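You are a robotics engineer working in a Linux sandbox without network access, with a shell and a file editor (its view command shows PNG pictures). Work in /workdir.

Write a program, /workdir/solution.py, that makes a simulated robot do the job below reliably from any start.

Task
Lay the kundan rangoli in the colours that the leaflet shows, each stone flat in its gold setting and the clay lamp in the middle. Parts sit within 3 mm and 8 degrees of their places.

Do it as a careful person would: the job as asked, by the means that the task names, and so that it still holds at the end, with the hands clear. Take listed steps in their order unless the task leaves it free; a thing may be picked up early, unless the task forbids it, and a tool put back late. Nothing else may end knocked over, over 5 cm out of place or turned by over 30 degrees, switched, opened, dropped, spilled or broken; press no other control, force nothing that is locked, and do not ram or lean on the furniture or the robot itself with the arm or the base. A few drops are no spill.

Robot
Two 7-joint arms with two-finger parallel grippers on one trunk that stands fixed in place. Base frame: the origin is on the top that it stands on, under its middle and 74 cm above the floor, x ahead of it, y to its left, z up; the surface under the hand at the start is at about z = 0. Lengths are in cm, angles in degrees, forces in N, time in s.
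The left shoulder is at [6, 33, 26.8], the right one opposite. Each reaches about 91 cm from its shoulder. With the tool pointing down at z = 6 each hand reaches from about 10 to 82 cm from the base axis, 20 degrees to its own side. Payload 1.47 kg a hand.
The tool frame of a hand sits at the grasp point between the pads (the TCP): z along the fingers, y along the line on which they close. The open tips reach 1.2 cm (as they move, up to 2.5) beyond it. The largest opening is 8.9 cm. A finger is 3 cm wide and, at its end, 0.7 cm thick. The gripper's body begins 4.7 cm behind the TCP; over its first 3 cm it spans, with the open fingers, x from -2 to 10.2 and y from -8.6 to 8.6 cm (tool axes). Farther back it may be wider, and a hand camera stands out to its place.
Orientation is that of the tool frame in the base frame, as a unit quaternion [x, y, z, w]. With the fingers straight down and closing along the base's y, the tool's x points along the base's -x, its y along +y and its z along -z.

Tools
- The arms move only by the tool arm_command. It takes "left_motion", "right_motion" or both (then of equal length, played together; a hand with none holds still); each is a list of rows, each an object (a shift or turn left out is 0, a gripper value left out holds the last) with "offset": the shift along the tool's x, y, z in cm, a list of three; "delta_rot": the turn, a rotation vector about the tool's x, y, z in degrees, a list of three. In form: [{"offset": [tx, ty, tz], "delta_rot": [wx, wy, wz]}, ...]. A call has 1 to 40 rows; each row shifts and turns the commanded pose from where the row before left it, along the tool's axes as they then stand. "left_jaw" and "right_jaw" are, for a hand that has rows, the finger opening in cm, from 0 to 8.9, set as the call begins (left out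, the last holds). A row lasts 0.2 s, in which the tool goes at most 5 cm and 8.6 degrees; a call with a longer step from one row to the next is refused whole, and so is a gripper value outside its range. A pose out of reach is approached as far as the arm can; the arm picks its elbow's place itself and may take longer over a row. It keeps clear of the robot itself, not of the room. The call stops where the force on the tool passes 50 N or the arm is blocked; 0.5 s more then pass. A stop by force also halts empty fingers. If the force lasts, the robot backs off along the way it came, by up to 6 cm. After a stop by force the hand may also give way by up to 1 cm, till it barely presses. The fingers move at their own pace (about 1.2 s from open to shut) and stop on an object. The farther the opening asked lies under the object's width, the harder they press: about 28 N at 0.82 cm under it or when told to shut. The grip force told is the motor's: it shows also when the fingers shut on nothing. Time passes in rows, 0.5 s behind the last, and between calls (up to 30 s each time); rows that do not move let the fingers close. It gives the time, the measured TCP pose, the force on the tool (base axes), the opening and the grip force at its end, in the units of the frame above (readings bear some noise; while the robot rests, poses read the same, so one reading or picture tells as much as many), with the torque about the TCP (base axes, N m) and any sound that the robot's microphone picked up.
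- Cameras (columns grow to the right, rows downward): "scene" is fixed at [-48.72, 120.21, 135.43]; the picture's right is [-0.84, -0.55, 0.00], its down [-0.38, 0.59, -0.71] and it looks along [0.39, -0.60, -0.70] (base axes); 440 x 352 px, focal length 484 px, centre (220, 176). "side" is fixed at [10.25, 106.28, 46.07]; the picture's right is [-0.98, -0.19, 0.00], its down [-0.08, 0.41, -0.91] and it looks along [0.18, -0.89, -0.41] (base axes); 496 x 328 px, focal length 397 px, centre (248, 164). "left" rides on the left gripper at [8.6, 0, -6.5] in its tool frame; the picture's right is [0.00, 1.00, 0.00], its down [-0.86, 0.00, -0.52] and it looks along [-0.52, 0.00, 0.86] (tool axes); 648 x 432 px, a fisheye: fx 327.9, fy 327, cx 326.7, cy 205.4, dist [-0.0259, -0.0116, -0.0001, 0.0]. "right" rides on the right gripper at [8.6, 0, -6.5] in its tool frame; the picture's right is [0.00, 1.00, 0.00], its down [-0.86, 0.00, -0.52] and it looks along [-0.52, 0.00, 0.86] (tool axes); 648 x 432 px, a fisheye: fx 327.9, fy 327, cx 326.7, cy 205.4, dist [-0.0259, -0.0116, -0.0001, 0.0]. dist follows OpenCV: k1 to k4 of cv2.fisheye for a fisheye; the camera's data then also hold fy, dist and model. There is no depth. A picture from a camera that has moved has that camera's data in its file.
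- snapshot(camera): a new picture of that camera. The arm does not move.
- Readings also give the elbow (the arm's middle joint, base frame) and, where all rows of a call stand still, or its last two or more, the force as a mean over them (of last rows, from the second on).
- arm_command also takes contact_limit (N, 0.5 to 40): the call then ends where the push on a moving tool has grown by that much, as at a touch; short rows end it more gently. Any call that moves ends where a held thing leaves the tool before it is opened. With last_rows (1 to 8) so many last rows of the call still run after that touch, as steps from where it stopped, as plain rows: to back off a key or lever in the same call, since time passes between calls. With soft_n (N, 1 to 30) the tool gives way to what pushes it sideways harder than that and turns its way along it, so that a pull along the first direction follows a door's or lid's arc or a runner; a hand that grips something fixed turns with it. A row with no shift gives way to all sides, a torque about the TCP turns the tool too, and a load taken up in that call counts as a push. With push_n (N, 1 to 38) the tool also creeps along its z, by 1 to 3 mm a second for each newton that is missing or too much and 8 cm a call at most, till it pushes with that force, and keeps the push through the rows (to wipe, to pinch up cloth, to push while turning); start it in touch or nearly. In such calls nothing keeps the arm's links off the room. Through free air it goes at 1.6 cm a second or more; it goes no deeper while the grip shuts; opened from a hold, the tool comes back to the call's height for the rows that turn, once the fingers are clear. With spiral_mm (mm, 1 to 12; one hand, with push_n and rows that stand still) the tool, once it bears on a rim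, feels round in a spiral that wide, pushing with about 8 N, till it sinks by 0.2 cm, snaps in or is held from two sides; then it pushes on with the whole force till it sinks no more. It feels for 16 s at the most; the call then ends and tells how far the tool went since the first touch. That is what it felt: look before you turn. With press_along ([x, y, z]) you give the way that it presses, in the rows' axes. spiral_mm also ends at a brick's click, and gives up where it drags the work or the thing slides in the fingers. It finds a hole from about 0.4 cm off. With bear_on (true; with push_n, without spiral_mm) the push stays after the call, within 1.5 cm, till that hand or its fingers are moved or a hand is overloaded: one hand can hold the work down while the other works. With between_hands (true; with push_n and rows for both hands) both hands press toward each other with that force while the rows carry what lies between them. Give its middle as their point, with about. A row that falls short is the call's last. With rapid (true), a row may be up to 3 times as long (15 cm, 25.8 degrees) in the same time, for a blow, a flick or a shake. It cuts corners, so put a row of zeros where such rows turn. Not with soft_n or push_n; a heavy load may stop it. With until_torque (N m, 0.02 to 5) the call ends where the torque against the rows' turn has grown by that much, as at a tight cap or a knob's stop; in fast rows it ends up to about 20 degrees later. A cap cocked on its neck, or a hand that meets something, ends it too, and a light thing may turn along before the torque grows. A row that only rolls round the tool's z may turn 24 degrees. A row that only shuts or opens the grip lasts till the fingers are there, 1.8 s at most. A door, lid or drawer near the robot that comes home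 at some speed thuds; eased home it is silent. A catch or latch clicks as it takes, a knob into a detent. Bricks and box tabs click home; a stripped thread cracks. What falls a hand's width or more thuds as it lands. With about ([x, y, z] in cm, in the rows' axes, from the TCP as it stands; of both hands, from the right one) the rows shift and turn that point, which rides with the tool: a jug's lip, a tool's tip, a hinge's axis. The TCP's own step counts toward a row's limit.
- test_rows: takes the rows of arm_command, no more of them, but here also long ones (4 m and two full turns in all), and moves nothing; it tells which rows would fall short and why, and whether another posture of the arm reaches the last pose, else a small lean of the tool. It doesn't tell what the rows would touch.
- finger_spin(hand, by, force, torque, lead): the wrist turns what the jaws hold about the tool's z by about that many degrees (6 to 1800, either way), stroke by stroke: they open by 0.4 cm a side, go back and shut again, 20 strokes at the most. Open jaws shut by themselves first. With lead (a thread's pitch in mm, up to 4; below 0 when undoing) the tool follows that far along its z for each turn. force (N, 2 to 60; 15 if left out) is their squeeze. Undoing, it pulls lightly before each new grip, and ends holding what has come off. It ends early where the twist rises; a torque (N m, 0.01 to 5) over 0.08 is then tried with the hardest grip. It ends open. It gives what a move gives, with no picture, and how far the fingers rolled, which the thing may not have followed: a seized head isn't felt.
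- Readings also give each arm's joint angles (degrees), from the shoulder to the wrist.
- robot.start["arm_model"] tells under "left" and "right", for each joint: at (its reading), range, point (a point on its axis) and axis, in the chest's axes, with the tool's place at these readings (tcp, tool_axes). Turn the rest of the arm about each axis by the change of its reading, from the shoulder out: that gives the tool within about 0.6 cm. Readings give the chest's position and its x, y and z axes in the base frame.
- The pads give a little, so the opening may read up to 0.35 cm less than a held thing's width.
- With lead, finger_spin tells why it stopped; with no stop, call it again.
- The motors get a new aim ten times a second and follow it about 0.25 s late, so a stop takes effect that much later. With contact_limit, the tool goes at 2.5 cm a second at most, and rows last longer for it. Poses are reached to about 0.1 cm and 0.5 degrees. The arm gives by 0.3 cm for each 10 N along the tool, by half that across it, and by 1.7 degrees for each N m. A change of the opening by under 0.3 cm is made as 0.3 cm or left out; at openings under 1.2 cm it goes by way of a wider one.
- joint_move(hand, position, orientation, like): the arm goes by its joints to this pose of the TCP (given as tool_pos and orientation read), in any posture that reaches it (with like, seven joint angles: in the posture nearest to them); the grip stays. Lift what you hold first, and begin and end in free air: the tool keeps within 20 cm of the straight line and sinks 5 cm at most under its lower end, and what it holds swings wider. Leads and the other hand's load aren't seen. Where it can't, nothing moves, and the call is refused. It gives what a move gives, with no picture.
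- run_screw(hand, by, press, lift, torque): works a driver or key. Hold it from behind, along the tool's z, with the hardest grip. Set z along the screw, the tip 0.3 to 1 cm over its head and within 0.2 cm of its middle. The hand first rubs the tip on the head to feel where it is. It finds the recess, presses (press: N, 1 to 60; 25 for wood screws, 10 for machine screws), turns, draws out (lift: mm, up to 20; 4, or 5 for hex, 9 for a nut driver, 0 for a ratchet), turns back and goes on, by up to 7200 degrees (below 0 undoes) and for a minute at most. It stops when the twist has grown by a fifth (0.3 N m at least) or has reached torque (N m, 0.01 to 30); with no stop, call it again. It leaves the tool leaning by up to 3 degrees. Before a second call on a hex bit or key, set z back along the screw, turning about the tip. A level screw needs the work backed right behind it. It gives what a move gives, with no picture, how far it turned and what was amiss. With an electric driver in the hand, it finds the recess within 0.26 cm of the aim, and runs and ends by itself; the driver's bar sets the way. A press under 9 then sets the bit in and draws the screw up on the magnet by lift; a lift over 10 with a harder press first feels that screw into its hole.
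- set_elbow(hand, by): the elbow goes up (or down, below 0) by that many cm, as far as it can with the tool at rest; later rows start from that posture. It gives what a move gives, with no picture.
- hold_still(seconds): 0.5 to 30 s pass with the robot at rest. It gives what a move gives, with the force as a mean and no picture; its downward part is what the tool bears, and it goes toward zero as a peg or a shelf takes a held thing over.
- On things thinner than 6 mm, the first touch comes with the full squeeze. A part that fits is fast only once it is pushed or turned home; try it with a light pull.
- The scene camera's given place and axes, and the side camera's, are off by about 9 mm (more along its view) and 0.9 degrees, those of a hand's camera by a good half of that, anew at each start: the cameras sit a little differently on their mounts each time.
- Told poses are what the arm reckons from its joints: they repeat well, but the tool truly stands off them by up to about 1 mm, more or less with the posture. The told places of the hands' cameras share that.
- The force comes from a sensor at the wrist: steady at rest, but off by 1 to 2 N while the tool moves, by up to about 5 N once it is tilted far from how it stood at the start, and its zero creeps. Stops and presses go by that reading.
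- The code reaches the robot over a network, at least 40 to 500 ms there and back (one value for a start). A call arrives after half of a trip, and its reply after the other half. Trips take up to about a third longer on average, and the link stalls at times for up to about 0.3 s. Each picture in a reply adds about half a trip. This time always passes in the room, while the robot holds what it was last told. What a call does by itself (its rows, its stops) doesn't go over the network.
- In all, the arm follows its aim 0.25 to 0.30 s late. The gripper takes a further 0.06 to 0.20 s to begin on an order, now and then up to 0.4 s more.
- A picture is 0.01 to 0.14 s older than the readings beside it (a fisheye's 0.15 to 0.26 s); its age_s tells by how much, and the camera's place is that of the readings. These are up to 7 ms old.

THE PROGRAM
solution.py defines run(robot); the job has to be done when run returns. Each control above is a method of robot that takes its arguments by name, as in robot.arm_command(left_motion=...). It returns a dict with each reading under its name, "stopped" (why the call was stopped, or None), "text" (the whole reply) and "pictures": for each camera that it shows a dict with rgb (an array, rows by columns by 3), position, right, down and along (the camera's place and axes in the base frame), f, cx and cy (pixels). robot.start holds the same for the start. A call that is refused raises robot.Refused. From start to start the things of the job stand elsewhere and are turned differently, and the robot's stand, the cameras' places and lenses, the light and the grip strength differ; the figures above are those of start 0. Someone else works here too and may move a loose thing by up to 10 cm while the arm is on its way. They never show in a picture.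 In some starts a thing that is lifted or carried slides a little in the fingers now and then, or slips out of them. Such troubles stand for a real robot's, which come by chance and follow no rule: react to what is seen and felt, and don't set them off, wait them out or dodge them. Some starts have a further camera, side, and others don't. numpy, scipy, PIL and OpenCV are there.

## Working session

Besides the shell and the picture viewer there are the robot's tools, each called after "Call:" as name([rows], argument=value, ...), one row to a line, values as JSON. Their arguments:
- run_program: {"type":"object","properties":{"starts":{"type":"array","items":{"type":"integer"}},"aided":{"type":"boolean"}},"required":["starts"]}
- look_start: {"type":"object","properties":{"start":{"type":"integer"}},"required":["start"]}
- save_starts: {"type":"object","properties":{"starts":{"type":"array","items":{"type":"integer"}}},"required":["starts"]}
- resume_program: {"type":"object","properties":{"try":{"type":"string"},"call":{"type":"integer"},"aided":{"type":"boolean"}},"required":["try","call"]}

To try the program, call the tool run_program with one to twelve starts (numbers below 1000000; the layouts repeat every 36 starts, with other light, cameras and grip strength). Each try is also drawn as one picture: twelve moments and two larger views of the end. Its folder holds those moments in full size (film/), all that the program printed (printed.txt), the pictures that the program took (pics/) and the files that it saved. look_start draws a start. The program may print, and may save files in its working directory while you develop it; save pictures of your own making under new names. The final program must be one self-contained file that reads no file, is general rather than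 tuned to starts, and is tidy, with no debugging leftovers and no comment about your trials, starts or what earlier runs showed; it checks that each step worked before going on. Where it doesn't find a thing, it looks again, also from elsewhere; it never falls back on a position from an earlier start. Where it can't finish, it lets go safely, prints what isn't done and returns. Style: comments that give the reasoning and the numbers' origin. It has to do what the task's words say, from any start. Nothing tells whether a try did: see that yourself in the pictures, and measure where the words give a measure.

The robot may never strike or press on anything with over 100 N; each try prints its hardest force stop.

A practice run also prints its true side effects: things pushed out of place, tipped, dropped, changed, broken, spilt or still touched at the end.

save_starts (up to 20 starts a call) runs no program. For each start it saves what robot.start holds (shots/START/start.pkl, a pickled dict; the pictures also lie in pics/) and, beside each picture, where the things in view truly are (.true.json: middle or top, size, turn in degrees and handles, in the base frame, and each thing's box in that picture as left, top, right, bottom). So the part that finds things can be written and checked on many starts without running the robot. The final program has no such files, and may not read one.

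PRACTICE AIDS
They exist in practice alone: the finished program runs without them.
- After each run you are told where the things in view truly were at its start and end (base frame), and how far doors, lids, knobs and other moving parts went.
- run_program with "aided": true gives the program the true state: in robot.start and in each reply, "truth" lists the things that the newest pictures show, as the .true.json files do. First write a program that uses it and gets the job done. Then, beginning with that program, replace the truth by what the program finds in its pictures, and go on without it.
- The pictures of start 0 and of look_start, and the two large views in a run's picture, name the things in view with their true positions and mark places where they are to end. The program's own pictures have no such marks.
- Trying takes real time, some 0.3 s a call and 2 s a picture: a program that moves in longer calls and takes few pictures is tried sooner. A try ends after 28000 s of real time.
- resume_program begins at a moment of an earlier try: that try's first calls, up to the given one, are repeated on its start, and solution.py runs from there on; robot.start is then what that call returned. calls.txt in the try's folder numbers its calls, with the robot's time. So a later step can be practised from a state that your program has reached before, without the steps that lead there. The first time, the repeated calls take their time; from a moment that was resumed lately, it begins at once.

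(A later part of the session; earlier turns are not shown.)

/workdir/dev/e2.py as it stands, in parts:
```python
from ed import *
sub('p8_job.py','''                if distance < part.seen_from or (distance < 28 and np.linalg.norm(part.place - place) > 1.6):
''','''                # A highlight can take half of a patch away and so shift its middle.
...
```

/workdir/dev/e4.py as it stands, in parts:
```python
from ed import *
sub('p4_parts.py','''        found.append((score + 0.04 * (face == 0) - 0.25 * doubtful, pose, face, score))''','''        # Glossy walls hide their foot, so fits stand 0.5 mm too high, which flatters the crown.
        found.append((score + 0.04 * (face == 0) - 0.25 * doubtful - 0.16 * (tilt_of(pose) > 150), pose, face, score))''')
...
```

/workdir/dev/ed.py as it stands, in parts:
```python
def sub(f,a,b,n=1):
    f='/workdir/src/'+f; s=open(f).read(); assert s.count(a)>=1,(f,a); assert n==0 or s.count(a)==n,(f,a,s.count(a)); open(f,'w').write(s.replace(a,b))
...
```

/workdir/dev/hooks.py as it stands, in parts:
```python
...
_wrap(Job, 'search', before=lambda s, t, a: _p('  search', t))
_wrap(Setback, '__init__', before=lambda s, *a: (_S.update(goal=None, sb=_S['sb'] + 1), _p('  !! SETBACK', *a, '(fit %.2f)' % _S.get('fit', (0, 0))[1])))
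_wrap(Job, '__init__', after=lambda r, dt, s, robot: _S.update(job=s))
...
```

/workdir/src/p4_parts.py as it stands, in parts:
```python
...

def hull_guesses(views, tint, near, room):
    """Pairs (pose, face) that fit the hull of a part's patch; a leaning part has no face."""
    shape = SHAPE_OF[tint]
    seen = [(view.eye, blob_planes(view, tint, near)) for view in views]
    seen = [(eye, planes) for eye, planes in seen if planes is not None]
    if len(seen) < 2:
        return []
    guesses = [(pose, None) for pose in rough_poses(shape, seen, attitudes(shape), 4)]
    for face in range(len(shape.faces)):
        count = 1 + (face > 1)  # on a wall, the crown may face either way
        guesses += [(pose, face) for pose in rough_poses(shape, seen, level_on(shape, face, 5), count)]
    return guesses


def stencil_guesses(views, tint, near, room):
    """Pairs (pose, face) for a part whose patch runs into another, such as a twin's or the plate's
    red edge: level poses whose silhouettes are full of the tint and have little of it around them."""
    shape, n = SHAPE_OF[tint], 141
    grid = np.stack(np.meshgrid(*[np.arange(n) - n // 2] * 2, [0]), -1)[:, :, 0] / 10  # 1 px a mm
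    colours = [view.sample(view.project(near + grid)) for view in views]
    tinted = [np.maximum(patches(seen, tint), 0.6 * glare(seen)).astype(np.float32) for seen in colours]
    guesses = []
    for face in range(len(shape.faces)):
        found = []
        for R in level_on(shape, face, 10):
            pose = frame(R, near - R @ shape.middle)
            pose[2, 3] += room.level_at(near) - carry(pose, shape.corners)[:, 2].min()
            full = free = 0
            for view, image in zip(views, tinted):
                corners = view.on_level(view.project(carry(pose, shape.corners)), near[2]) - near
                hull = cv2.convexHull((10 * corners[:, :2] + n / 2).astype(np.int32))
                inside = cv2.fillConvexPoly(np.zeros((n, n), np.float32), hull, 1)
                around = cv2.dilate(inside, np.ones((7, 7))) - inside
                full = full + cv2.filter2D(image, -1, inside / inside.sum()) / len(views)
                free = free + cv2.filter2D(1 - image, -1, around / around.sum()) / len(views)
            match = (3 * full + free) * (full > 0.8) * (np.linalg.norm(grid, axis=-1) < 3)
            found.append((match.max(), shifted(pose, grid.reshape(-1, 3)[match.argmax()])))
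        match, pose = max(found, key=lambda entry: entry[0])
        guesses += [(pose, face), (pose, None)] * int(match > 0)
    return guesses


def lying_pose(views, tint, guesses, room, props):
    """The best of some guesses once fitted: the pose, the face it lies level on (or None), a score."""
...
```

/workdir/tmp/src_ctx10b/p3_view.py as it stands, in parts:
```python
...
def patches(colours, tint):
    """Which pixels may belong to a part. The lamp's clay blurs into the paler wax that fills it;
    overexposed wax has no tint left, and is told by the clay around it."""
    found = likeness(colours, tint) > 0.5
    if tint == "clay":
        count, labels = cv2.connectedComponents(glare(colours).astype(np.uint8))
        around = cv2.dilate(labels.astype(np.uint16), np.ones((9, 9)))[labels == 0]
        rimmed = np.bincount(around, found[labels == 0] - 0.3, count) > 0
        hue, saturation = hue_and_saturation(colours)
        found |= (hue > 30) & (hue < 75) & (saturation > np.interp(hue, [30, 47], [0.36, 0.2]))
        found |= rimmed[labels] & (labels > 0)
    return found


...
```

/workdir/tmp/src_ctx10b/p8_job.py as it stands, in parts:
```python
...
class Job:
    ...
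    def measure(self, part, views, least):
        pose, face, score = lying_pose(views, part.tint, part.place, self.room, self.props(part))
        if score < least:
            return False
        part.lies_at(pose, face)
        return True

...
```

```bash
cd /workdir && for d in runs/036_*; do echo "--- $d"; awk '/STAGED/{print} /STAGE DONE/{go=1} go && /SETBACK|search|PUSH|NONE|ASIDE/{print} go && /lying STENCIL/{print}' $d/log.txt | sed 's/!! SETBACK//; s/  */ /g; s/cpu [0-9.]*//; s/lying STENCIL/ST/; s/\] \[[^]]*\] tilt/] tilt/; s/tool.*//' | cut -c1-135; done
```

```text
--- runs/036_start1011
[ 93 198] STAGED orange [ 33.36 -37.23 1.93]
[ 111 239] STAGED blue [ 47.6 -27.22 1.97]
[ 130 284] STAGED pink [42.12 23.52 1.96]
[ 156 333] the clay lamp has moved in the fingers (fit 0.04)
[ 186 391] ST blue [184, 186] tilt 0.1 yaw -36.0 face 0 score 0.70 props 0  TRUE d=[-0.06 0.12 0.03] yaw 144.0 tilt 0
[ 186 391] ST blue [184, 186] tilt 0.1 yaw 43.4 face 0 score 0.78 props 1  TRUE d=[-0.07 0.05 0.04] yaw -137.0 tilt 0
[ 203 430] grasp left ASIDE 
[ 220 474] ST pink [218, 220] tilt 0.0 yaw -23.2 face 0 score 0.69 props 0  TRUE d=[0.04 0.03 0.06] yaw -158.0 tilt 0
[ 237 509] ST green [235, 237] tilt 0.0 yaw 129.7 face 0 score 0.68 props 0  TRUE d=[0. 0.03 0.03] yaw 130.0 tilt 0
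[ 237 509] ST green [235, 237] tilt 0.0 yaw 163.5 face 0 score 0.74 props 1  TRUE d=[-0.03 0.03 0.03] yaw 164.0 tilt 0
[ 310 662] ST blue [308, 310] tilt 0.0 yaw -36.5 face 0 score 0.75 props 1  TRUE d=[-0.04 0.06 0.02] yaw 144.0 tilt 0
[ 310 662] grasp right ASIDE 
[ 329 706] the arm did not arrive: stopped (right hand): the held thing left the 
[ 329 706] the blue diamond is not in the fingers (fit 0.90)
[ 371 782] ST orange [369, 371] tilt 0.1 yaw 81.2 face 0 score 0.73 props 0  TRUE d=[-0.06 0. 0.05] yaw 81.0 tilt 0
[ 371 782] ST orange [369, 371] tilt 0.1 yaw 81.3 face 0 score 0.77 props 1  TRUE d=[-0.06 -0.01 0.09] yaw 81.0 tilt 0
[ 371 782] ST orange [369, 371] tilt 0.0 yaw -34.5 face 0 score 0.65 props 2  TRUE d=[-0.17 0.01 0.12] yaw -35.0 tilt 0
[ 371 782] grasp right ASIDE 
[ 410 868] the orange diamond has moved in the fingers (fit 0.31)
[ 454 954] grasp left ASIDE 
[ 484 1017] ST pink [482, 484] tilt 0.0 yaw -68.4 face 0 score 0.72 props 0  TRUE d=[ 0.06 -0.01 0.07] yaw -158.0 tilt 0
[ 484 1017] ST pink [482, 484] tilt 0.0 yaw -68.2 face 0 score 0.71 props 1  
[ 510 1069] the pink octagon has moved in the fingers (fit 0.30)
[ 528 1108] the yellow octagon has moved in the fingers (fit 0.25)
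[ 558 1170] grasp right ASIDE 
--- runs/036_start1012
[ 64 142] STAGED red [ 46.48 -12.11 1.94]
[ 85 200] STAGED green [39.03 27.22 1.91]
[ 116 278] STAGED blue [ 43.26 -19.23 1.92]
[ 135 329] STAGED pink [30.68 25.16 1.96]
[ 155 387] STAGED yellow [24.34 39.62 1.91]
[ 164 405] ST blue [162, 164] tilt 0.1 yaw -96.3 face 0 score 0.64 props 0  TRUE d=[-0.04 0. 0.05] yaw 85.0 tilt 0
[ 164 405] grasp right ASIDE 
[ 194 482] ST red [192, 194] tilt 0.0 yaw 173.7 face 0 score 0.77 props 0  TRUE d=[-0.06 0.03 0.04] yaw 174.0 tilt 0
[ 194 482] ST red [192, 194] tilt 0.1 yaw -157.7 face 0 score 0.76 props 0  TRUE d=[-0.16 -0.05 0.04] yaw -158.0 tilt 0
[ 194 482] ST blue [192, 194] tilt 0.1 yaw -3.2 face 0 score 0.65 props 1  TRUE d=[-0.07 0.04 0.06] yaw -4.0 tilt 0
[ 194 482] grasp right ASIDE 
[ 242 601] ST green [240, 242] tilt 0.1 yaw 132.3 face 0 score 0.69 props 1  TRUE d=[-0.06 0.1 0.02] yaw 132.0 tilt 0
[ 242 601] ST green [240, 242] tilt 0.1 yaw -82.1 face 0 score 0.65 props 1  TRUE d=[-0.03 0.02 -0.02] yaw -82.0 tilt 0
[ 242 601] grasp left ASIDE 
[ 283 700] the green drop has moved in the fingers (fit 0.34)
[ 292 725] grasp left ASIDE 
[ 329 811] the green drop is not where it was measured (fit 0.16)
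[ 334 819] the green drop is no longer where it was (fit 0.16)
[ 345 843] the green drop has moved in the fingers (fit 0.34)
[ 391 947] ST blue [389, 391] tilt 0.0 yaw -4.5 face 0 score 0.73 props 1  TRUE d=[-0.11 0.06 0.01] yaw -4.0 tilt 0
[ 391 947] grasp right ASIDE 
[ 457 1094] grasp right ASIDE 
[ 515 1231] the orange diamond has moved in the fingers (fit 0.54)
[ 551 1296] the orange diamond stands on the rim (fit 0.62)
[ 577 1352] ST pink [575, 577] tilt 0.0 yaw -29.9 face 0 score 0.65 props 0  TRUE d=[-0.04 0.03 0.05] yaw -165.0 tilt 0
[ 577 1352] ST pink [575, 577] tilt 0.0 yaw -74.0 face 0 score 0.71 props 1  TRUE d=[-0.02 0.01 0.09] yaw -165.0 tilt 0
[ 581 1362] the fingers did not get down to the pink octagon (fit 0.78)
[ 586 1374] ST yellow [584, 586] tilt 0.0 yaw -86.6 face 0 score 0.78 props 0  TRUE d=[-0.08 0.03 0.02] yaw -179.0 tilt 0
[ 586 1374] ST yellow [584, 586] tilt 0.0 yaw -36.8 face 0 score 0.66 props 0  TRUE d=[-0.08 0.03 0.02] yaw -179.0 tilt 0
[ 590 1387] the fingers did not get down to the yellow octagon (fit 0.76)
[ 595 1396] ST pink [593, 595] tilt 0.0 yaw -5.7 face 0 score 0.72 props 0  
[ 595 1396] ST pink [593, 595] tilt 0.0 yaw -51.5 face 0 score 0.70 props 0  
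[ 599 1407] the fingers did not get down to the pink octagon (fit 0.75)
[ 604 1416] ST pink [602, 604] tilt 0.0 yaw -51.1 face 0 score 0.68 props 0  
[ 678 1579] ST yellow [676, 678] tilt 0.0 yaw -90.5 face 0 score 0.74 props 0  TRUE d=[-0.06 -0. 0.03] yaw -179.0 tilt 0
[ 678 1579] ST yellow [676, 678] tilt 0.0 yaw -45.0 face 0 score 0.74 props 1  TRUE d=[-0.05 -0. 0.04] yaw -179.0 tilt 0
[ 680 1586] something has come to lie in the fingers' way (fit 0.77)
[ 684 1596] ST yellow [682, 684] tilt 0.0 yaw -77.3 face 0 score 0.63 props 0  
--- runs/036_start1013
[ 71 162] STAGED green [39.8 23.92 1.96]
[ 91 212] STAGED orange [18.42 33.77 1.92]
[ 129 301] STAGED yellow [ 28.37 -21.6 1.89]
[ 135 312] grasp right ASIDE 
[ 165 391] grasp right ASIDE 
[ 178 423] ST yellow [176, 178] None face None score 0.00 props 0  
[ 195 462] ST yellow [193, 195] tilt 0.0 yaw -69.2 face 0 score 0.67 props 0  TRUE d=[-0.01 0.05 -0. ] yaw 104.0 tilt 0
[ 213 502] ST green [211, 213] tilt 0.1 yaw -26.9 face 0 score 0.72 props 0  TRUE d=[0.02 0.04 0.04] yaw -27.0 tilt 0
[ 213 502] ST green [211, 213] tilt 90.0 yaw 150.5 face 3 score 0.20 props 0  TRUE d=[ 0.76 -0.59 0.55] yaw 153.0 tilt 0
[ 213 502] ST green [211, 213] tilt 0.1 yaw -26.9 face 0 score 0.73 props 1  TRUE d=[0.02 0.04 0.05] yaw -27.0 tilt 0
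[ 302 710] ST orange [300, 302] tilt 0.1 yaw -5.8 face 0 score 0.83 props 0  TRUE d=[-0.03 0.07 0.03] yaw -6.0 tilt 0
[ 302 710] ST orange [300, 302] tilt 0.1 yaw -4.9 face 0 score 0.71 props 1  TRUE d=[-0.03 0.04 -0.01] yaw 175.0 tilt 0
[ 302 710] grasp left ASIDE 
[ 351 830] ST yellow [349, 351] tilt 0.0 yaw -53.8 face 0 score 0.64 props 1  
[ 387 906] ST orange [385, 387] tilt 0.0 yaw 35.6 face 0 score 0.68 props 0  TRUE d=[-0.03 0.02 0.01] yaw 36.0 tilt 0
[ 416 958] the orange diamond stands on the rim (fit 0.64)
[ 449 1026] ST yellow [447, 449] tilt 0.0 yaw -11.5 face 0 score 0.75 props 1  
[ 497 1128] grasp right ASIDE 
[ 546 1246] grasp left ASIDE 
--- runs/036_start1014
[ 62 152] STAGED red [ 35.06 -25.64 1.95]
[ 81 202] STAGED green [30.68 18.87 1.95]
[ 101 257] STAGED orange [25.03 30.44 1.9 ]
[ 149 394] STAGED yellow [ 36.48 -31.99 1.93]
[ 153 399] the clay lamp is no longer where it was (fit 0.83)
[ 153 399] search clay
[ 163 414] ST orange [161, 163] None face None score 0.00 props 1  
[ 180 458] ST red [178, 180] tilt 0.1 yaw -148.2 face 0 score 0.79 props 0  TRUE d=[ 0.01 -0.03 0.03] yaw -148.0 tilt 0
[ 180 458] ST red [178, 180] tilt 0.2 yaw -64.6 face 0 score 0.67 props 1  TRUE d=[-0.03 -0.06 0.05] yaw -64.0 tilt 0
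[ 180 458] ST red [178, 180] tilt 0.1 yaw -148.2 face 0 score 0.81 props 2  TRUE d=[ 0.01 -0.03 0.05] yaw -148.0 tilt 0
[ 180 458] grasp right ASIDE 
[ 231 594] ST green [229, 231] tilt 0.0 yaw -27.7 face 0 score 0.72 props 0  TRUE d=[-0.01 0.03 0.02] yaw -28.0 tilt 0
[ 231 594] ST green [229, 231] tilt 0.1 yaw -122.4 face 0 score 0.67 props 0  TRUE d=[-0.08 -0.07 0.05] yaw -123.0 tilt 0
[ 231 594] grasp left ASIDE 
[ 278 711] ST green [276, 278] None face None score 0.00 props 0  
[ 278 711] ST green [276, 278] None face None score 0.00 props 0  
[ 295 756] grasp left ASIDE 
[ 343 880] ST orange [341, 343] tilt 0.1 yaw 34.3 face 0 score 0.69 props 0  TRUE d=[-0.07 -0.03 0.04] yaw 34.0 tilt 0
[ 343 880] ST orange [341, 343] tilt 0.1 yaw -71.2 face 0 score 0.57 props 1  TRUE d=[-0.07 0.01 -0.01] yaw 107.0 tilt 0
[ 343 880] grasp left ASIDE 
[ 414 1055] grasp right ASIDE 
[ 444 1132] grasp right ASIDE 
[ 474 1208] ST yellow [472, 474] tilt 0.0 yaw -8.6 face 0 score 0.66 props 0  TRUE d=[0.03 0.02 0.02] yaw -53.0 tilt 0
[ 474 1208] ST yellow [472, 474] tilt 0.0 yaw -8.7 face 0 score 0.66 props 1  TRUE d=[0.03 0.02 0.03] yaw -53.0 tilt 0
[ 478 1220] the fingers did not get down to the yellow octagon (fit 0.70)
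[ 550 1394] the pink octagon has moved in the fingers (fit 0.33)
[ 578 1463] ST yellow [576, 578] tilt 0.0 yaw -52.9 face 0 score 0.65 props 0  TRUE d=[ 0.03 0.01 -0. ] yaw -53.0 tilt 0
[ 582 1473] the fingers did not get down to the yellow octagon (fit 0.67)
[ 587 1480] ST yellow [585, 587] tilt 0.0 yaw -11.8 face 0 score 0.69 props 0  TRUE d=[0.04 0.03 0.02] yaw -53.0 tilt 0
[ 589 1486] something has come to lie in the fingers' way (fit 0.68)
[ 593 1492] ST yellow [591, 593] tilt 0.0 yaw -52.7 face 0 score 0.59 props 0  TRUE d=[0.01 0.01 0.07] yaw -53.0 tilt 0
[ 597 1502] the fingers did not get down to the yellow octagon (fit 0.83)
[ 602 1510] ST yellow [600, 602] tilt 0.0 yaw -7.6 face 0 score 0.78 props 0  TRUE d=[0.03 0.02 0.02] yaw -53.0 tilt 0
[ 606 1521] the fingers did not get down to the yellow octagon (fit 0.72)
[ 611 1530] ST yellow [609, 611] tilt 0.0 yaw -98.3 face 0 score 0.76 props 0  TRUE d=[0.02 0.01 0.01] yaw -53.0 tilt 0
[ 615 1540] the fingers did not get down to the yellow octagon (fit 0.68)
[ 620 1548] ST yellow [618, 620] tilt 0.0 yaw -97.9 face 0 score 0.66 props 0  TRUE d=[-0.08 0. -0.02] yaw -53.0 tilt 0
[ 620 1548] PUSH yellow octagon [ 38.22 -34. 1.88]
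```

```bash
cd /workdir && cp tmp/src_ctx10b/p8_job.py src/p8_job.py && cd dev && python3 - <<'E'
from ed import *
sub('p4_parts.py','def hull_guesses(views, tint, near, room):','def hull_guesses(views, tint, near):')
sub('p8_job.py','''        pose, face, score = lying_pose(views, part.tint, part.place, self.room, self.props(part))
        if score < least:
            return False
''','''        """Whether a pose is found with the least score; the slower way of guessing comes second."""
        tint, room, props = part.tint, self.room, self.props(part)
        pose, face, score = lying_pose(views, tint, hull_guesses(views, tint, part.place), room, props)
        if score < least:
            pose, face, score = lying_pose(views, tint, stencil_guesses(views, tint, part.place, room), room, props)
        if score < least:
            return False
''')
sub('p4_parts.py','''            match = (3 * full + free)''','''            # Highlights and shaded walls may take a fifth of the tint; the middle is within 3 cm.
            match = (3 * full + free)''')
sub('p3_view.py','''        rimmed = np.bincount(around, found[labels == 0] - 0.3, count) > 0
''','''        rimmed = np.bincount(around, found[labels == 0] - 0.3, count) > 0  # 30 % clay within 4 px
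''')
E
cd .. && ./build.sh sol && python3 -c "import solution" && awk 'length>120' solution.py | wc -l && diff tmp/solution_ctx10_a.py solution.py | grep -c '^[<>]'; cp solution.py tmp/solution_ctx10_b.py
```

```text
0
85
```

Call:
run_program(starts=[325,328,331,334,337,340,343,346,349,352,355,358])

```text
start 325: the program ran to its end; ended at 1073 s after 527 calls; force stops 0; side effects: none; picture: runs/037_start325/film.png
truly, at the start (base frame, cm): drop stone middle [36.3, -38.9, 1.0], turned -153.0 degrees; drop stone middle [29.9, 57.2, 1.0], turned -156.0 degrees; drop stone middle [20.9, -35.8, 1.5], turned -80.0 degrees; drop stone middle [15.6, 22.5, 1.0], turned -57.0 degrees; drop stone middle [26.7, 26.4, 1.9], turned 121.0 degrees; drop stone middle [19.2, 50.1, 1.4], turned 117.0 degrees; diamond stone middle [48.5, -30.7, 1.9], turned -103.0 degrees; diamond stone middle [27.1, -21.2, 1.9], turned -57.0 degrees; diamond stone middle [13.4, -17.5, 1.0], turned -145.0 degrees; diamond stone middle [49.2, 43.0, 1.9], turned -15.0 degrees; diamond stone middle [50.3, 37.2, 1.9], turned 158.0 degrees; diamond stone middle [33.5, -21.8, 1.9], turned -125.0 degrees; octagon stone middle [14.2, -1.1, 1.0], turned -73.0 degrees; octagon stone middle [36.6, -30.6, 1.9], turned 131.0 degrees; octagon stone middle [32.9, 26.0, 1.9], turned 159.0 degrees; octagon stone middle [46.3, 25.5, 1.9], turned -134.0 degrees
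truly, at the end (base frame, cm): drop stone middle [28.5, 10.5, 2.8], turned 150.0 degrees; drop stone middle [34.5, 14.0, 2.8], turned 90.0 degrees; drop stone middle [34.5, 0.0, 2.8], turned -90.0 degrees; drop stone middle [40.6, 3.5, 2.8], turned -30.0 degrees; drop stone middle [40.6, 10.5, 2.8], turned 30.0 degrees; drop stone middle [28.5, 3.5, 2.8], turned -150.0 degrees; diamond stone middle [39.9, -2.3, 2.8], turned 119.0 degrees; diamond stone middle [29.2, 16.3, 2.8], turned -60.0 degrees; diamond stone middle [23.8, 7.0, 2.8], turned 180.0 degrees; diamond stone middle [45.2, 7.0, 2.8], turned 180.0 degrees; diamond stone middle [39.9, 16.2, 2.8], turned -120.0 degrees; diamond stone middle [29.2, -2.3, 2.8], turned 60.0 degrees; octagon stone middle [34.5, -5.3, 2.8], turned 89.0 degrees; octagon stone middle [23.8, 0.8, 2.8], turned -150.0 degrees; octagon stone middle [45.1, 13.1, 2.8], turned 75.0 degrees; octagon stone middle [34.5, 19.3, 2.8], turned -45.0 degrees
Setback: the green drop has moved in the fingers
Setback: the green drop stands on the rim
Setback: the orange diamond has moved in the fingers
Setback: the yellow octagon stands on the rim

start 328: the program ran to its end; ended at 1002 s after 521 calls; force stops 0; side effects: none; picture: runs/037_start328/film.png
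truly, at the start (base frame, cm): drop stone middle [46.6, -12.1, 1.9], turned -158.0 degrees; drop stone middle [34.3, 46.5, 1.9], turned -20.0 degrees; drop stone middle [4.0, -17.0, 1.0], turned -64.0 degrees; drop stone middle [23.4, 28.9, 1.9], turned -86.0 degrees; drop stone middle [11.2, 20.5, 1.0], turned -135.0 degrees; drop stone middle [39.0, 27.2, 1.9], turned -82.0 degrees; diamond stone middle [43.3, -19.3, 1.9], turned -4.0 degrees; diamond stone middle [23.5, -14.7, 1.9], turned -34.0 degrees; diamond stone middle [23.8, -32.9, 1.9], turned 112.0 degrees; diamond stone middle [48.9, 46.4, 1.9], turned -66.0 degrees; diamond stone middle [45.7, 29.1, 1.9], turned 63.0 degrees; diamond stone middle [53.4, -18.1, 1.3], turned -69.0 degrees; octagon stone middle [29.1, -40.6, 1.0], turned -115.0 degrees; octagon stone middle [12.2, -6.4, 1.0], turned -40.0 degrees; octagon stone middle [24.4, 39.6, 1.9], turned -179.0 degrees; octagon stone middle [50.4, 36.1, 1.9], turned 141.0 degrees
truly, at the end (base frame, cm): drop stone middle [28.5, 10.4, 2.8], turned 150.0 degrees; drop stone middle [28.5, 3.5, 2.8], turned -149.0 degrees; drop stone middle [34.5, 0.1, 2.8], turned -90.0 degrees; drop stone middle [40.5, 3.5, 2.8], turned -30.0 degrees; drop stone middle [40.6, 10.5, 2.8], turned 30.0 degrees; drop stone middle [34.5, 14.0, 2.8], turned 89.0 degrees; diamond stone middle [39.8, -2.3, 2.8], turned -61.0 degrees; diamond stone middle [29.1, -2.2, 2.8], turned 59.0 degrees; diamond stone middle [23.8, 7.1, 2.8], turned 179.0 degrees; diamond stone middle [45.3, 7.0, 2.8], turned -180.0 degrees; diamond stone middle [39.9, 16.2, 2.8], turned 60.0 degrees; diamond stone middle [29.2, 16.3, 2.8], turned -60.0 degrees; octagon stone middle [45.1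, 13.2, 2.8], turned 120.0 degrees; octagon stone middle [23.8, 0.9, 2.8], turned -15.0 degrees; octagon stone middle [23.9, 13.2, 2.8], turned 106.0 degrees; octagon stone middle [45.2, 0.8, 2.8], turned 15.0 degrees
Setback: the green drop stands on the rim

start 331: the program ran to its end; ended at 1032 s after 519 calls; force stops 0; side effects: none; picture: runs/037_start331/film.png
truly, at the start (base frame, cm): drop stone middle [50.5, -22.5, 1.9], turned -124.0 degrees; drop stone middle [48.2, 46.4, 1.9], turned -155.0 degrees; drop stone middle [39.0, -40.0, 1.0], turned 162.0 degrees; drop stone middle [37.9, 50.0, 1.0], turned -138.0 degrees; drop stone middle [12.6, 0.8, 1.0], turned -179.0 degrees; drop stone middle [27.7, 42.7, 1.9], turned 170.0 degrees; diamond stone middle [9.7, -8.5, 1.0], turned -71.0 degrees; diamond stone middle [49.0, -29.6, 1.9], turned 76.0 degrees; diamond stone middle [16.5, -29.2, 1.0], turned -143.0 degrees; diamond stone middle [20.6, 35.6, 1.9], turned 99.0 degrees; diamond stone middle [46.1, 32.5, 1.9], turned -152.0 degrees; diamond stone middle [31.6, -41.0, 1.0], turned -65.0 degrees; octagon stone middle [36.5, -13.0, 1.9], turned -5.0 degrees; octagon stone middle [41.4, -31.5, 1.9], turned -4.0 degrees; octagon stone middle [31.5, 54.1, 1.0], turned -24.0 degrees; octagon stone middle [15.6, 24.5, 1.0], turned 150.0 degrees
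truly, at the end (base frame, cm): drop stone middle [40.5, 10.5, 2.8], turned 30.0 degrees; drop stone middle [34.4, 14.0, 2.8], turned 90.0 degrees; drop stone middle [34.5, 0.1, 2.8], turned -90.0 degrees; drop stone middle [28.5, 3.5, 2.8], turned -150.0 degrees; drop stone middle [28.5, 10.5, 2.8], turned 150.0 degrees; drop stone middle [40.6, 3.5, 2.8], turned -30.0 degrees; diamond stone middle [39.9, -2.3, 2.8], turned -60.0 degrees; diamond stone middle [29.2, -2.3, 2.8], turned 60.0 degrees; diamond stone middle [23.8, 7.0, 2.8], turned 180.0 degrees; diamond stone middle [45.2, 7.0, 2.8], turned 0.0 degrees; diamond stone middle [39.8, 16.3, 2.8], turned -120.0 degrees; diamond stone middle [29.1, 16.3, 2.8], turned -60.0 degrees; octagon stone middle [23.8, 13.2, 2.8], turned 105.0 degrees; octagon stone middle [23.8, 0.8, 2.8], turned -105.0 degrees; octagon stone middle [45.1, 13.1, 2.8], turned 120.0 degrees; octagon stone middle [45.2, 0.8, 2.8], turned 107.0 degrees
Setback: the clay lamp has moved in the fingers
Setback: the green drop stands on the rim
Setback: the fingers did not get down to the blue diamond
Setback: the blue diamond is no longer where it was
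Setback: the arm did not arrive: stopped (left hand): the held thing left the tool; the commanded pose is now the measured one
Setback: the yellow octagon is not in the fingers
Setback: the arm did not arrive: stopped (left hand): the held thing left the tool; the commanded pose is now the measured one
Setback: the yellow octagon is not in the fingers

start 334: the program ran to its end; ended at 909 s after 449 calls; force stops 0; side effects: none; picture: runs/037_start334/film.png
truly, at the start (base frame, cm): drop stone middle [47.7, -16.3, 1.9], turned 114.0 degrees; drop stone middle [18.1, 34.2, 1.6], turned -71.0 degrees; drop stone middle [33.6, -19.4, 1.9], turned -106.0 degrees; drop stone middle [37.8, 37.0, 1.9], turned 94.0 degrees; drop stone middle [17.0, 52.8, 1.0], turned -81.0 degrees; drop stone middle [37.1, 54.7, 1.0], turned 84.0 degrees; diamond stone middle [48.3, -25.7, 1.9], turned 78.0 degrees; diamond stone middle [27.0, -13.3, 1.9], turned -70.0 degrees; diamond stone middle [25.8, -39.7, 1.0], turned 78.0 degrees; diamond stone middle [37.8, 27.6, 1.9], turned 0.0 degrees; diamond stone middle [46.3, 25.6, 1.9], turned 163.0 degrees; diamond stone middle [17.9, -14.4, 1.6], turned -162.0 degrees; octagon stone middle [30.3, -28.9, 1.9], turned 146.0 degrees; octagon stone middle [8.3, -12.4, 1.0], turned -155.0 degrees; octagon stone middle [12.9, 23.3, 1.0], turned -99.0 degrees; octagon stone middle [45.6, 31.7, 1.9], turned -43.0 degrees
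truly, at the end (base frame, cm): drop stone middle [28.5, 10.5, 2.8], turned 150.0 degrees; drop stone middle [40.5, 3.5, 2.8], turned -30.0 degrees; drop stone middle [34.5, 0.0, 2.8], turned -90.0 degrees; drop stone middle [34.5, 13.9, 2.8], turned 90.0 degrees; drop stone middle [40.5, 10.5, 2.8], turned 30.0 degrees; drop stone middle [28.5, 3.5, 2.8], turned -150.0 degrees; diamond stone middle [39.8, -2.2, 2.8], turned 119.0 degrees; diamond stone middle [29.2, -2.3, 2.8], turned 59.0 degrees; diamond stone middle [23.8, 7.0, 2.8], turned 180.0 degrees; diamond stone middle [29.1, 16.3, 2.8], turned -61.0 degrees; diamond stone middle [39.8, 16.3, 2.8], turned 61.0 degrees; diamond stone middle [45.2, 7.0, 2.8], turned 180.0 degrees; octagon stone middle [23.8, 13.1, 2.8], turned 105.0 degrees; octagon stone middle [23.8, 0.8, 2.8], turned -151.0 degrees; octagon stone middle [45.1, 13.2, 2.8], turned 120.0 degrees; octagon stone middle [34.5, 19.3, 2.8], turned -1.0 degrees

start 337: the program ran to its end; ended at 979 s after 471 calls; force stops 0; side effects: none; picture: runs/037_start337/film.png
truly, at the start (base frame, cm): drop stone middle [18.1, -6.3, 1.7], turned -8.0 degrees; drop stone middle [51.5, 38.6, 1.8], turned -129.0 degrees; drop stone middle [26.0, -37.6, 1.0], turned -58.0 degrees; drop stone middle [41.2, 38.3, 1.9], turned 18.0 degrees; drop stone middle [21.6, 38.6, 1.9], turned 74.0 degrees; drop stone middle [13.3, 51.6, 1.0], turned -140.0 degrees; diamond stone middle [10.2, -21.6, 1.0], turned 44.0 degrees; diamond stone middle [13.8, 4.2, 1.0], turned -102.0 degrees; diamond stone middle [50.8, -16.1, 1.9], turned -97.0 degrees; diamond stone middle [36.2, 31.7, 1.9], turned -70.0 degrees; diamond stone middle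 [45.5, 46.0, 1.9], turned 32.0 degrees; diamond stone middle [43.4, -31.8, 1.3], turned -159.0 degrees; octagon stone middle [28.3, -22.1, 1.9], turned 101.0 degrees; octagon stone middle [7.5, -12.5, 1.0], turned -19.0 degrees; octagon stone middle [27.4, 58.4, 1.0], turned 15.0 degrees; octagon stone middle [37.5, 59.8, 1.0], turned 7.0 degrees
truly, at the end (base frame, cm): drop stone middle [34.5, 5.1, 2.8], turned -90.0 degrees; drop stone middle [34.5, 19.0, 2.8], turned 90.0 degrees; drop stone middle [28.5, 15.5, 2.8], turned 150.0 degrees; drop stone middle [40.5, 8.6, 2.8], turned -30.0 degrees; drop stone middle [40.5, 15.5, 2.8], turned 30.0 degrees; drop stone middle [28.5, 8.6, 2.8], turned -150.0 degrees; diamond stone middle [23.8, 12.0, 2.8], turned 0.0 degrees; diamond stone middle [29.1, 2.7, 2.8], turned -120.0 degrees; diamond stone middle [39.9, 2.7, 2.8], turned -60.0 degrees; diamond stone middle [45.2, 12.1, 2.8], turned 1.0 degrees; diamond stone middle [39.8, 21.3, 2.8], turned 60.0 degrees; diamond stone middle [29.1, 21.3, 2.8], turned -60.0 degrees; octagon stone middle [23.8, 18.2, 2.8], turned 105.0 degrees; octagon stone middle [23.9, 5.9, 2.8], turned -15.0 degrees; octagon stone middle [45.1, 18.2, 2.8], turned 120.0 degrees; octagon stone middle [45.1, 5.9, 2.8], turned 61.0 degrees

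start 340: the program ran to its end; ended at 1286 s after 556 calls; force stops 0; side effects: none; picture: runs/037_start340/film.png
truly, at the start (base frame, cm): drop stone middle [32.2, -29.8, 1.9], turned 96.0 degrees; drop stone middle [36.9, 16.9, 1.9], turned -88.0 degrees; drop stone middle [28.4, -50.1, 1.0], turned -155.0 degrees; drop stone middle [28.8, 31.2, 1.9], turned 107.0 degrees; drop stone middle [20.8, 32.8, 1.9], turned 179.0 degrees; drop stone middle [46.9, 44.4, 1.0], turned 79.0 degrees; diamond stone middle [43.0, -48.4, 1.0], turned -15.0 degrees; diamond stone middle [13.8, -10.2, 1.0], turned 54.0 degrees; diamond stone middle [24.9, -30.8, 1.9], turned 117.0 degrees; diamond stone middle [28.9, 43.7, 1.0], turned 97.0 degrees; diamond stone middle [44.1, 19.4, 1.9], turned -17.0 degrees; diamond stone middle [16.9, -29.9, 1.3], turned 87.0 degrees; octagon stone middle [47.2, -38.6, 1.9], turned 15.0 degrees; octagon stone middle [13.3, -41.4, 1.0], turned -140.0 degrees; octagon stone middle [52.1, 26.2, 1.4], turned 73.0 degrees; octagon stone middle [19.5, 39.0, 1.5], turned 51.0 degrees
truly, at the end (base frame, cm): drop stone middle [40.5, 0.5, 2.8], turned 30.0 degrees; drop stone middle [28.5, -6.5, 2.8], turned -150.0 degrees; drop stone middle [34.5, -9.9, 2.8], turned -90.0 degrees; drop stone middle [34.5, 3.9, 2.8], turned 90.0 degrees; drop stone middle [28.4, 0.5, 2.8], turned 150.0 degrees; drop stone middle [40.6, -6.5, 2.8], turned -30.0 degrees; diamond stone middle [39.9, 6.3, 2.8], turned -120.0 degrees; diamond stone middle [29.2, -12.2, 2.8], turned 60.0 degrees; diamond stone middle [39.9, -12.3, 2.8], turned -60.0 degrees; diamond stone middle [29.1, 6.3, 2.8], turned 120.0 degrees; diamond stone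 middle [23.8, -3.0, 2.8], turned -180.0 degrees; diamond stone middle [45.2, -3.0, 2.8], turned -1.0 degrees; octagon stone middle [45.1, 3.2, 2.8], turned 120.0 degrees; octagon stone middle [45.2, -9.1, 2.8], turned -75.0 degrees; octagon stone middle [23.9, 3.2, 2.8], turned -76.0 degrees; octagon stone middle [34.5, 9.3, 2.8], turned -45.0 degrees
Setback: a move was refused: it found no way there; nothing moved
Setback: the arm did not arrive: stopped (left hand): the held thing left the tool; the commanded pose is now the measured one
Setback: the yellow octagon is not in the fingers
Setback: the pink octagon stands on the rim

start 343: the program ran to its end; ended at 1187 s after 603 calls; force stops 0; side effects: none; picture: runs/037_start343/film.png
truly, at the start (base frame, cm): drop stone middle [25.6, -41.7, 1.9], turned 129.0 degrees; drop stone middle [34.6, 19.3, 1.9], turned -142.0 degrees; drop stone middle [50.5, -31.9, 1.9], turned 89.0 degrees; drop stone middle [25.7, 32.8, 1.9], turned 69.0 degrees; drop stone middle [24.5, 44.0, 1.0], turned 138.0 degrees; drop stone middle [40.4, 27.8, 1.9], turned 19.0 degrees; diamond stone middle [22.7, -51.0, 1.0], turned -104.0 degrees; diamond stone middle [35.3, -33.1, 1.9], turned -147.0 degrees; diamond stone middle [13.5, -16.3, 1.0], turned 116.0 degrees; diamond stone middle [37.3, 43.4, 1.0], turned -115.0 degrees; diamond stone middle [12.6, 19.8, 1.0], turned -133.0 degrees; diamond stone middle [18.2, -34.2, 1.6], turned 24.0 degrees; octagon stone middle [47.9, -43.3, 1.9], turned -116.0 degrees; octagon stone middle [53.4, -47.1, 1.0], turned -59.0 degrees; octagon stone middle [50.6, 21.4, 1.9], turned -94.0 degrees; octagon stone middle [13.8, 10.2, 1.0], turned -160.0 degrees
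truly, at the end (base frame, cm): drop stone middle [28.5, 0.4, 2.8], turned 150.0 degrees; drop stone middle [28.5, -6.5, 2.8], turned -150.0 degrees; drop stone middle [34.4, -10.0, 2.8], turned -90.0 degrees; drop stone middle [34.5, 4.0, 2.8], turned 90.0 degrees; drop stone middle [40.5, 0.4, 2.8], turned 30.0 degrees; drop stone middle [40.5, -6.5, 2.8], turned -30.0 degrees; diamond stone middle [23.8, -3.0, 2.8], turned 179.0 degrees; diamond stone middle [29.1, -12.3, 2.8], turned -120.0 degrees; diamond stone middle [39.9, -12.3, 2.8], turned -60.0 degrees; diamond stone middle [29.1, 6.3, 2.8], turned -60.0 degrees; diamond stone middle [39.8, 6.3, 2.8], turned -120.0 degrees; diamond stone middle [45.1, -3.0, 2.8], turned 0.0 degrees; octagon stone middle [34.5, -15.4, 2.8], turned 0.0 degrees; octagon stone middle [23.8, -9.2, 2.8], turned 75.0 degrees; octagon stone middle [45.1, 3.1, 2.8], turned -150.0 degrees; octagon stone middle [34.5, 9.3, 2.8], turned 179.0 degrees
Setback: the red drop is not in the fingers
Setback: the arm did not arrive: stopped (right hand): the held thing left the tool; the commanded pose is now the measured one
Setback: the red drop is not in the fingers
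Setback: the green drop stands on the rim
Setback: the green drop stands on the rim
Setback: the blue diamond stands on the rim
Setback: the blue diamond stands on the rim
Setback: the yellow octagon has moved in the fingers

start 346: the program ran to its end; ended at 1157 s after 482 calls; force stops 0; side effects: none; picture: runs/037_start346/film.png
truly, at the start (base frame, cm): drop stone middle [43.0, -45.5, 1.5], turned 41.0 degrees; drop stone middle [32.8, 20.8, 1.9], turned 149.0 degrees; drop stone middle [18.0, -30.0, 1.6], turned -56.0 degrees; drop stone middle [35.8, 45.3, 1.0], turned -2.0 degrees; drop stone middle [14.3, 11.2, 1.0], turned -39.0 degrees; drop stone middle [49.9, 36.0, 1.9], turned 100.0 degrees; diamond stone middle [34.3, -23.1, 1.9], turned 88.0 degrees; diamond stone middle [32.1, -51.6, 1.0], turned -131.0 degrees; diamond stone middle [52.5, -30.6, 1.5], turned 171.0 degrees; diamond stone middle [19.5, 33.4, 1.9], turned 73.0 degrees; diamond stone middle [48.0, 24.5, 1.9], turned 29.0 degrees; diamond stone middle [48.5, -36.7, 1.9], turned -154.0 degrees; octagon stone middle [38.9, -24.8, 1.9], turned 110.0 degrees; octagon stone middle [7.3, -42.4, 1.0], turned -51.0 degrees; octagon stone middle [35.8, 29.9, 1.9], turned -30.0 degrees; octagon stone middle [47.8, 15.0, 1.9], turned 97.0 degrees
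truly, at the end (base frame, cm): drop stone middle [40.5, 0.4, 2.8], turned 29.0 degrees; drop stone middle [28.5, -6.5, 2.8], turned -150.0 degrees; drop stone middle [34.5, -10.0, 2.8], turned -89.0 degrees; drop stone middle [40.6, -6.5, 2.8], turned -30.0 degrees; drop stone middle [28.4, 0.5, 2.8], turned 150.0 degrees; drop stone middle [34.5, 3.9, 2.8], turned 90.0 degrees; diamond stone middle [39.8, -12.2, 2.8], turned -60.0 degrees; diamond stone middle [29.1, -12.3, 2.8], turned -120.0 degrees; diamond stone middle [23.8, -3.0, 2.8], turned 180.0 degrees; diamond stone middle [29.1, 6.3, 2.8], turned 120.0 degrees; diamond stone middle [39.9, 6.3, 2.8], turned -120.0 degrees; diamond stone middle [45.2, -3.0, 2.8], turned 0.0 degrees; octagon stone middle [34.5, -15.3, 2.8], turned -90.0 degrees; octagon stone middle [45.2, -9.2, 2.8], turned 60.0 degrees; octagon stone middle [45.1, 3.1, 2.8], turned -61.0 degrees; octagon stone middle [34.5, 9.3, 2.8], turned 90.0 degrees
Setback: the red drop is not where it was measured
Setback: the red drop is no longer where it was

start 349: the program ran to its end; ended at 955 s after 462 calls; force stops 0; side effects: none; picture: runs/037_start349/film.png
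truly, at the start (base frame, cm): drop stone middle [18.8, -29.0, 1.0], turned 82.0 degrees; drop stone middle [27.7, 57.1, 1.9], turned -176.0 degrees; drop stone middle [6.2, -14.2, 1.0], turned -78.0 degrees; drop stone middle [39.4, 40.1, 1.9], turned -99.0 degrees; drop stone middle [12.3, 56.8, 1.0], turned 114.0 degrees; drop stone middle [30.2, 43.9, 1.9], turned -45.0 degrees; diamond stone middle [26.6, -7.0, 1.9], turned -7.0 degrees; diamond stone middle [49.9, -15.6, 1.9], turned -27.0 degrees; diamond stone middle [45.3, -22.0, 1.9], turned 110.0 degrees; diamond stone middle [50.2, 52.2, 1.9], turned 28.0 degrees; diamond stone middle [40.5, 47.1, 1.9], turned 122.0 degrees; diamond stone middle [12.4, -7.2, 1.0], turned -96.0 degrees; octagon stone middle [35.2, -26.6, 1.0], turned 16.0 degrees; octagon stone middle [31.3, -12.5, 1.9], turned -43.0 degrees; octagon stone middle [50.3, 37.6, 1.9], turned -5.0 degrees; octagon stone middle [35.8, 62.8, 1.0], turned -67.0 degrees
truly, at the end (base frame, cm): drop stone middle [28.5, 20.5, 2.8], turned 151.0 degrees; drop stone middle [28.5, 13.5, 2.8], turned -150.0 degrees; drop stone middle [34.5, 10.0, 2.8], turned -90.0 degrees; drop stone middle [40.6, 13.5, 2.8], turned -30.0 degrees; drop stone middle [40.5, 20.5, 2.8], turned 30.0 degrees; drop stone middle [34.5, 24.0, 2.8], turned 90.0 degrees; diamond stone middle [39.9, 7.7, 2.8], turned -60.0 degrees; diamond stone middle [29.2, 7.8, 2.8], turned 59.0 degrees; diamond stone middle [23.7, 17.0, 2.8], turned -180.0 degrees; diamond stone middle [45.2, 17.0, 2.8], turned -179.0 degrees; diamond stone middle [39.9, 26.3, 2.8], turned -120.0 degrees; diamond stone middle [29.2, 26.3, 2.8], turned -60.0 degrees; octagon stone middle [23.8,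 23.2, 2.8], turned 60.0 degrees; octagon stone middle [23.8, 10.8, 2.8], turned -60.0 degrees; octagon stone middle [45.2, 23.2, 2.8], turned 75.0 degrees; octagon stone middle [45.1, 10.9, 2.8], turned -30.0 degrees
Setback: the red drop has moved in the fingers
Setback: the fingers did not get down to the red drop
Setback: the fingers did not get down to the red drop

start 352: the program ran to its end; ended at 1166 s after 493 calls; force stops 0; side effects: none; picture: runs/037_start352/film.png
truly, at the start (base frame, cm): drop stone middle [33.1, -19.1, 1.9], turned -31.0 degrees; drop stone middle [28.0, 42.0, 1.9], turned 73.0 degrees; drop stone middle [26.1, -31.5, 1.9], turned 151.0 degrees; drop stone middle [30.2, 31.0, 1.9], turned 87.0 degrees; drop stone middle [30.7, 20.6, 1.9], turned -12.0 degrees; drop stone middle [44.6, 30.4, 1.9], turned -45.0 degrees; diamond stone middle [6.6, -7.7, 1.0], turned 52.0 degrees; diamond stone middle [39.2, -28.0, 1.9], turned -40.0 degrees; diamond stone middle [21.3, 52.1, 1.0], turned 77.0 degrees; diamond stone middle [9.2, 43.7, 1.0], turned -96.0 degrees; diamond stone middle [15.8, -31.9, 1.9], turned -169.0 degrees; octagon stone middle [8.5, -22.7, 1.0], turned 149.0 degrees; octagon stone middle [25.8, -37.2, 1.9], turned -98.0 degrees; octagon stone middle [37.0, 20.5, 1.9], turned 42.0 degrees; octagon stone middle [21.6, 41.5, 1.9], turned 36.0 degrees; octagon stone middle [26.7, -24.9, 1.9], turned -122.0 degrees
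truly, at the end (base frame, cm): drop stone middle [29.5, -4.9, 2.8], turned -90.0 degrees; drop stone middle [35.6, -1.5, 2.8], turned -30.0 degrees; drop stone middle [35.5, 5.5, 2.8], turned 30.0 degrees; drop stone middle [29.5, 8.9, 2.8], turned 90.0 degrees; drop stone middle [23.5, 5.5, 2.8], turned 150.0 degrees; drop stone middle [23.4, -1.5, 2.8], turned -150.0 degrees; diamond stone middle [18.9, 2.0, 2.8], turned -180.0 degrees; diamond stone middle [24.1, -7.3, 2.8], turned 60.0 degrees; diamond stone middle [34.8, -7.2, 2.8], turned -60.0 degrees; diamond stone middle [40.2, 2.0, 2.8], turned 0.0 degrees; diamond stone middle [34.8, 11.3, 2.8], turned -120.0 degrees; diamond stone middle [24.1, 11.3, 2.8], turned -60.0 degrees; octagon stone middle [40.1, 8.2, 2.8], turned 120.0 degrees; octagon stone middle [18.8, -4.1, 2.8], turned -60.0 degrees; octagon stone middle [18.8, 8.1, 2.8], turned 60.0 degrees; octagon stone middle [40.2, -4.2, 2.8], turned -165.0 degrees
Setback: the green drop is not in the fingers
Setback: the fingers did not get down to the orange diamond

start 355: the program ran to its end; ended at 1093 s after 475 calls; force stops 0; side effects: none; picture: runs/037_start355/film.png
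truly, at the start (base frame, cm): drop stone middle [47.4, -31.7, 1.9], turned -63.0 degrees; drop stone middle [39.7, 45.3, 1.0], turned -174.0 degrees; drop stone middle [46.5, -39.3, 1.9], turned 47.0 degrees; drop stone middle [28.6, 17.8, 1.9], turned -115.0 degrees; drop stone middle [17.0, 21.6, 1.4], turned 124.0 degrees; drop stone middle [49.2, 27.0, 1.9], turned -157.0 degrees; diamond stone middle [26.1, -32.4, 1.9], turned -104.0 degrees; diamond stone middle [17.9, -23.4, 1.4], turned 60.0 degrees; diamond stone middle [21.7, -42.6, 1.9], turned 114.0 degrees; diamond stone middle [45.0, 17.9, 1.9], turned -104.0 degrees; diamond stone middle [9.2, 12.4, 1.0], turned -139.0 degrees; diamond stone middle [25.1, -23.3, 1.9], turned -125.0 degrees; octagon stone middle [19.3, -36.4, 1.9], turned -176.0 degrees; octagon stone middle [2.5, -17.9, 1.0], turned -55.0 degrees; octagon stone middle [24.9, 46.0, 1.0], turned 134.0 degrees; octagon stone middle [41.7, 34.1, 1.9], turned 1.0 degrees
truly, at the end (base frame, cm): drop stone middle [34.5, -10.0, 2.8], turned -90.0 degrees; drop stone middle [34.5, 3.9, 2.8], turned 90.0 degrees; drop stone middle [40.5, 0.5, 2.8], turned 30.0 degrees; drop stone middle [28.5, -6.5, 2.8], turned -150.0 degrees; drop stone middle [28.5, 0.5, 2.8], turned 150.0 degrees; drop stone middle [40.6, -6.5, 2.8], turned -30.0 degrees; diamond stone middle [39.8, -12.2, 2.8], turned 119.0 degrees; diamond stone middle [45.2, -3.0, 2.8], turned 180.0 degrees; diamond stone middle [39.8, 6.3, 2.8], turned 60.0 degrees; diamond stone middle [29.1, 6.2, 2.8], turned -60.0 degrees; diamond stone middle [23.8, -3.0, 2.8], turned -180.0 degrees; diamond stone middle [29.1, -12.2, 2.8], turned -120.0 degrees; octagon stone middle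 [23.8, 3.2, 2.8], turned 105.0 degrees; octagon stone middle [45.2, -9.1, 2.8], turned -30.0 degrees; octagon stone middle [45.2, 3.2, 2.8], turned 165.0 degrees; octagon stone middle [23.9, -9.2, 2.8], turned -150.0 degrees
Setback: the green drop is not in the fingers
Setback: the blue diamond is not in the fingers
Setback: the pink octagon has moved in the fingers

start 358: the program ran to its end; ended at 1098 s after 516 calls; force stops 0; side effects: none; picture: runs/037_start358/film.png
truly, at the start (base frame, cm): drop stone middle [47.6, -12.5, 1.9], turned -15.0 degrees; drop stone middle [17.7, 38.2, 1.5], turned -94.0 degrees; drop stone middle [7.3, 8.7, 1.0], turned 7.0 degrees; drop stone middle [47.1, 46.5, 1.9], turned 81.0 degrees; drop stone middle [30.1, 39.1, 1.9], turned 157.0 degrees; drop stone middle [38.5, 56.8, 1.9], turned -160.0 degrees; diamond stone middle [36.6, -27.1, 1.0], turned -37.0 degrees; diamond stone middle [17.7, -11.4, 1.5], turned -15.0 degrees; diamond stone middle [5.6, -12.2, 1.0], turned 30.0 degrees; diamond stone middle [48.0, 39.3, 1.9], turned -168.0 degrees; diamond stone middle [37.6, 44.3, 1.9], turned 116.0 degrees; diamond stone middle [26.4, -20.9, 1.9], turned 74.0 degrees; octagon stone middle [46.6, -19.6, 1.9], turned -120.0 degrees; octagon stone middle [14.7, 9.8, 1.0], turned -141.0 degrees; octagon stone middle [24.8, 46.3, 1.9], turned -9.0 degrees; octagon stone middle [29.6, 60.1, 1.3], turned -9.0 degrees
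truly, at the end (base frame, cm): drop stone middle [34.5, 10.1, 2.8], turned -90.0 degrees; drop stone middle [28.5, 13.6, 2.8], turned -150.0 degrees; drop stone middle [28.5, 20.5, 2.8], turned 150.0 degrees; drop stone middle [40.6, 13.6, 2.8], turned -30.0 degrees; drop stone middle [40.5, 20.4, 2.8], turned 30.0 degrees; drop stone middle [34.5, 24.0, 2.8], turned 90.0 degrees; diamond stone middle [39.9, 7.8, 2.8], turned -60.0 degrees; diamond stone middle [29.1, 7.7, 2.8], turned 60.0 degrees; diamond stone middle [23.8, 17.0, 2.8], turned 0.0 degrees; diamond stone middle [45.2, 17.0, 2.8], turned 0.0 degrees; diamond stone middle [39.8, 26.3, 2.8], turned 60.0 degrees; diamond stone middle [29.1, 26.3, 2.8], turned -60.0 degrees; octagon stone middle [23.8, 23.2, 2.8], turned 105.0 degrees; octagon stone middle [23.9, 10.8, 2.8], turned -105.0 degrees; octagon stone middle [45.1, 23.2, 2.8], turned 165.0 degrees; octagon stone middle [45.1, 10.9, 2.8], turned -165.0 degrees
Setback: the blue diamond is not where it was measured
Setback: the blue diamond is no longer where it was
Setback: the arm did not arrive: stopped (right hand): the arm was blocked (upper arm on something outside); the commanded pose is now the measured one
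```

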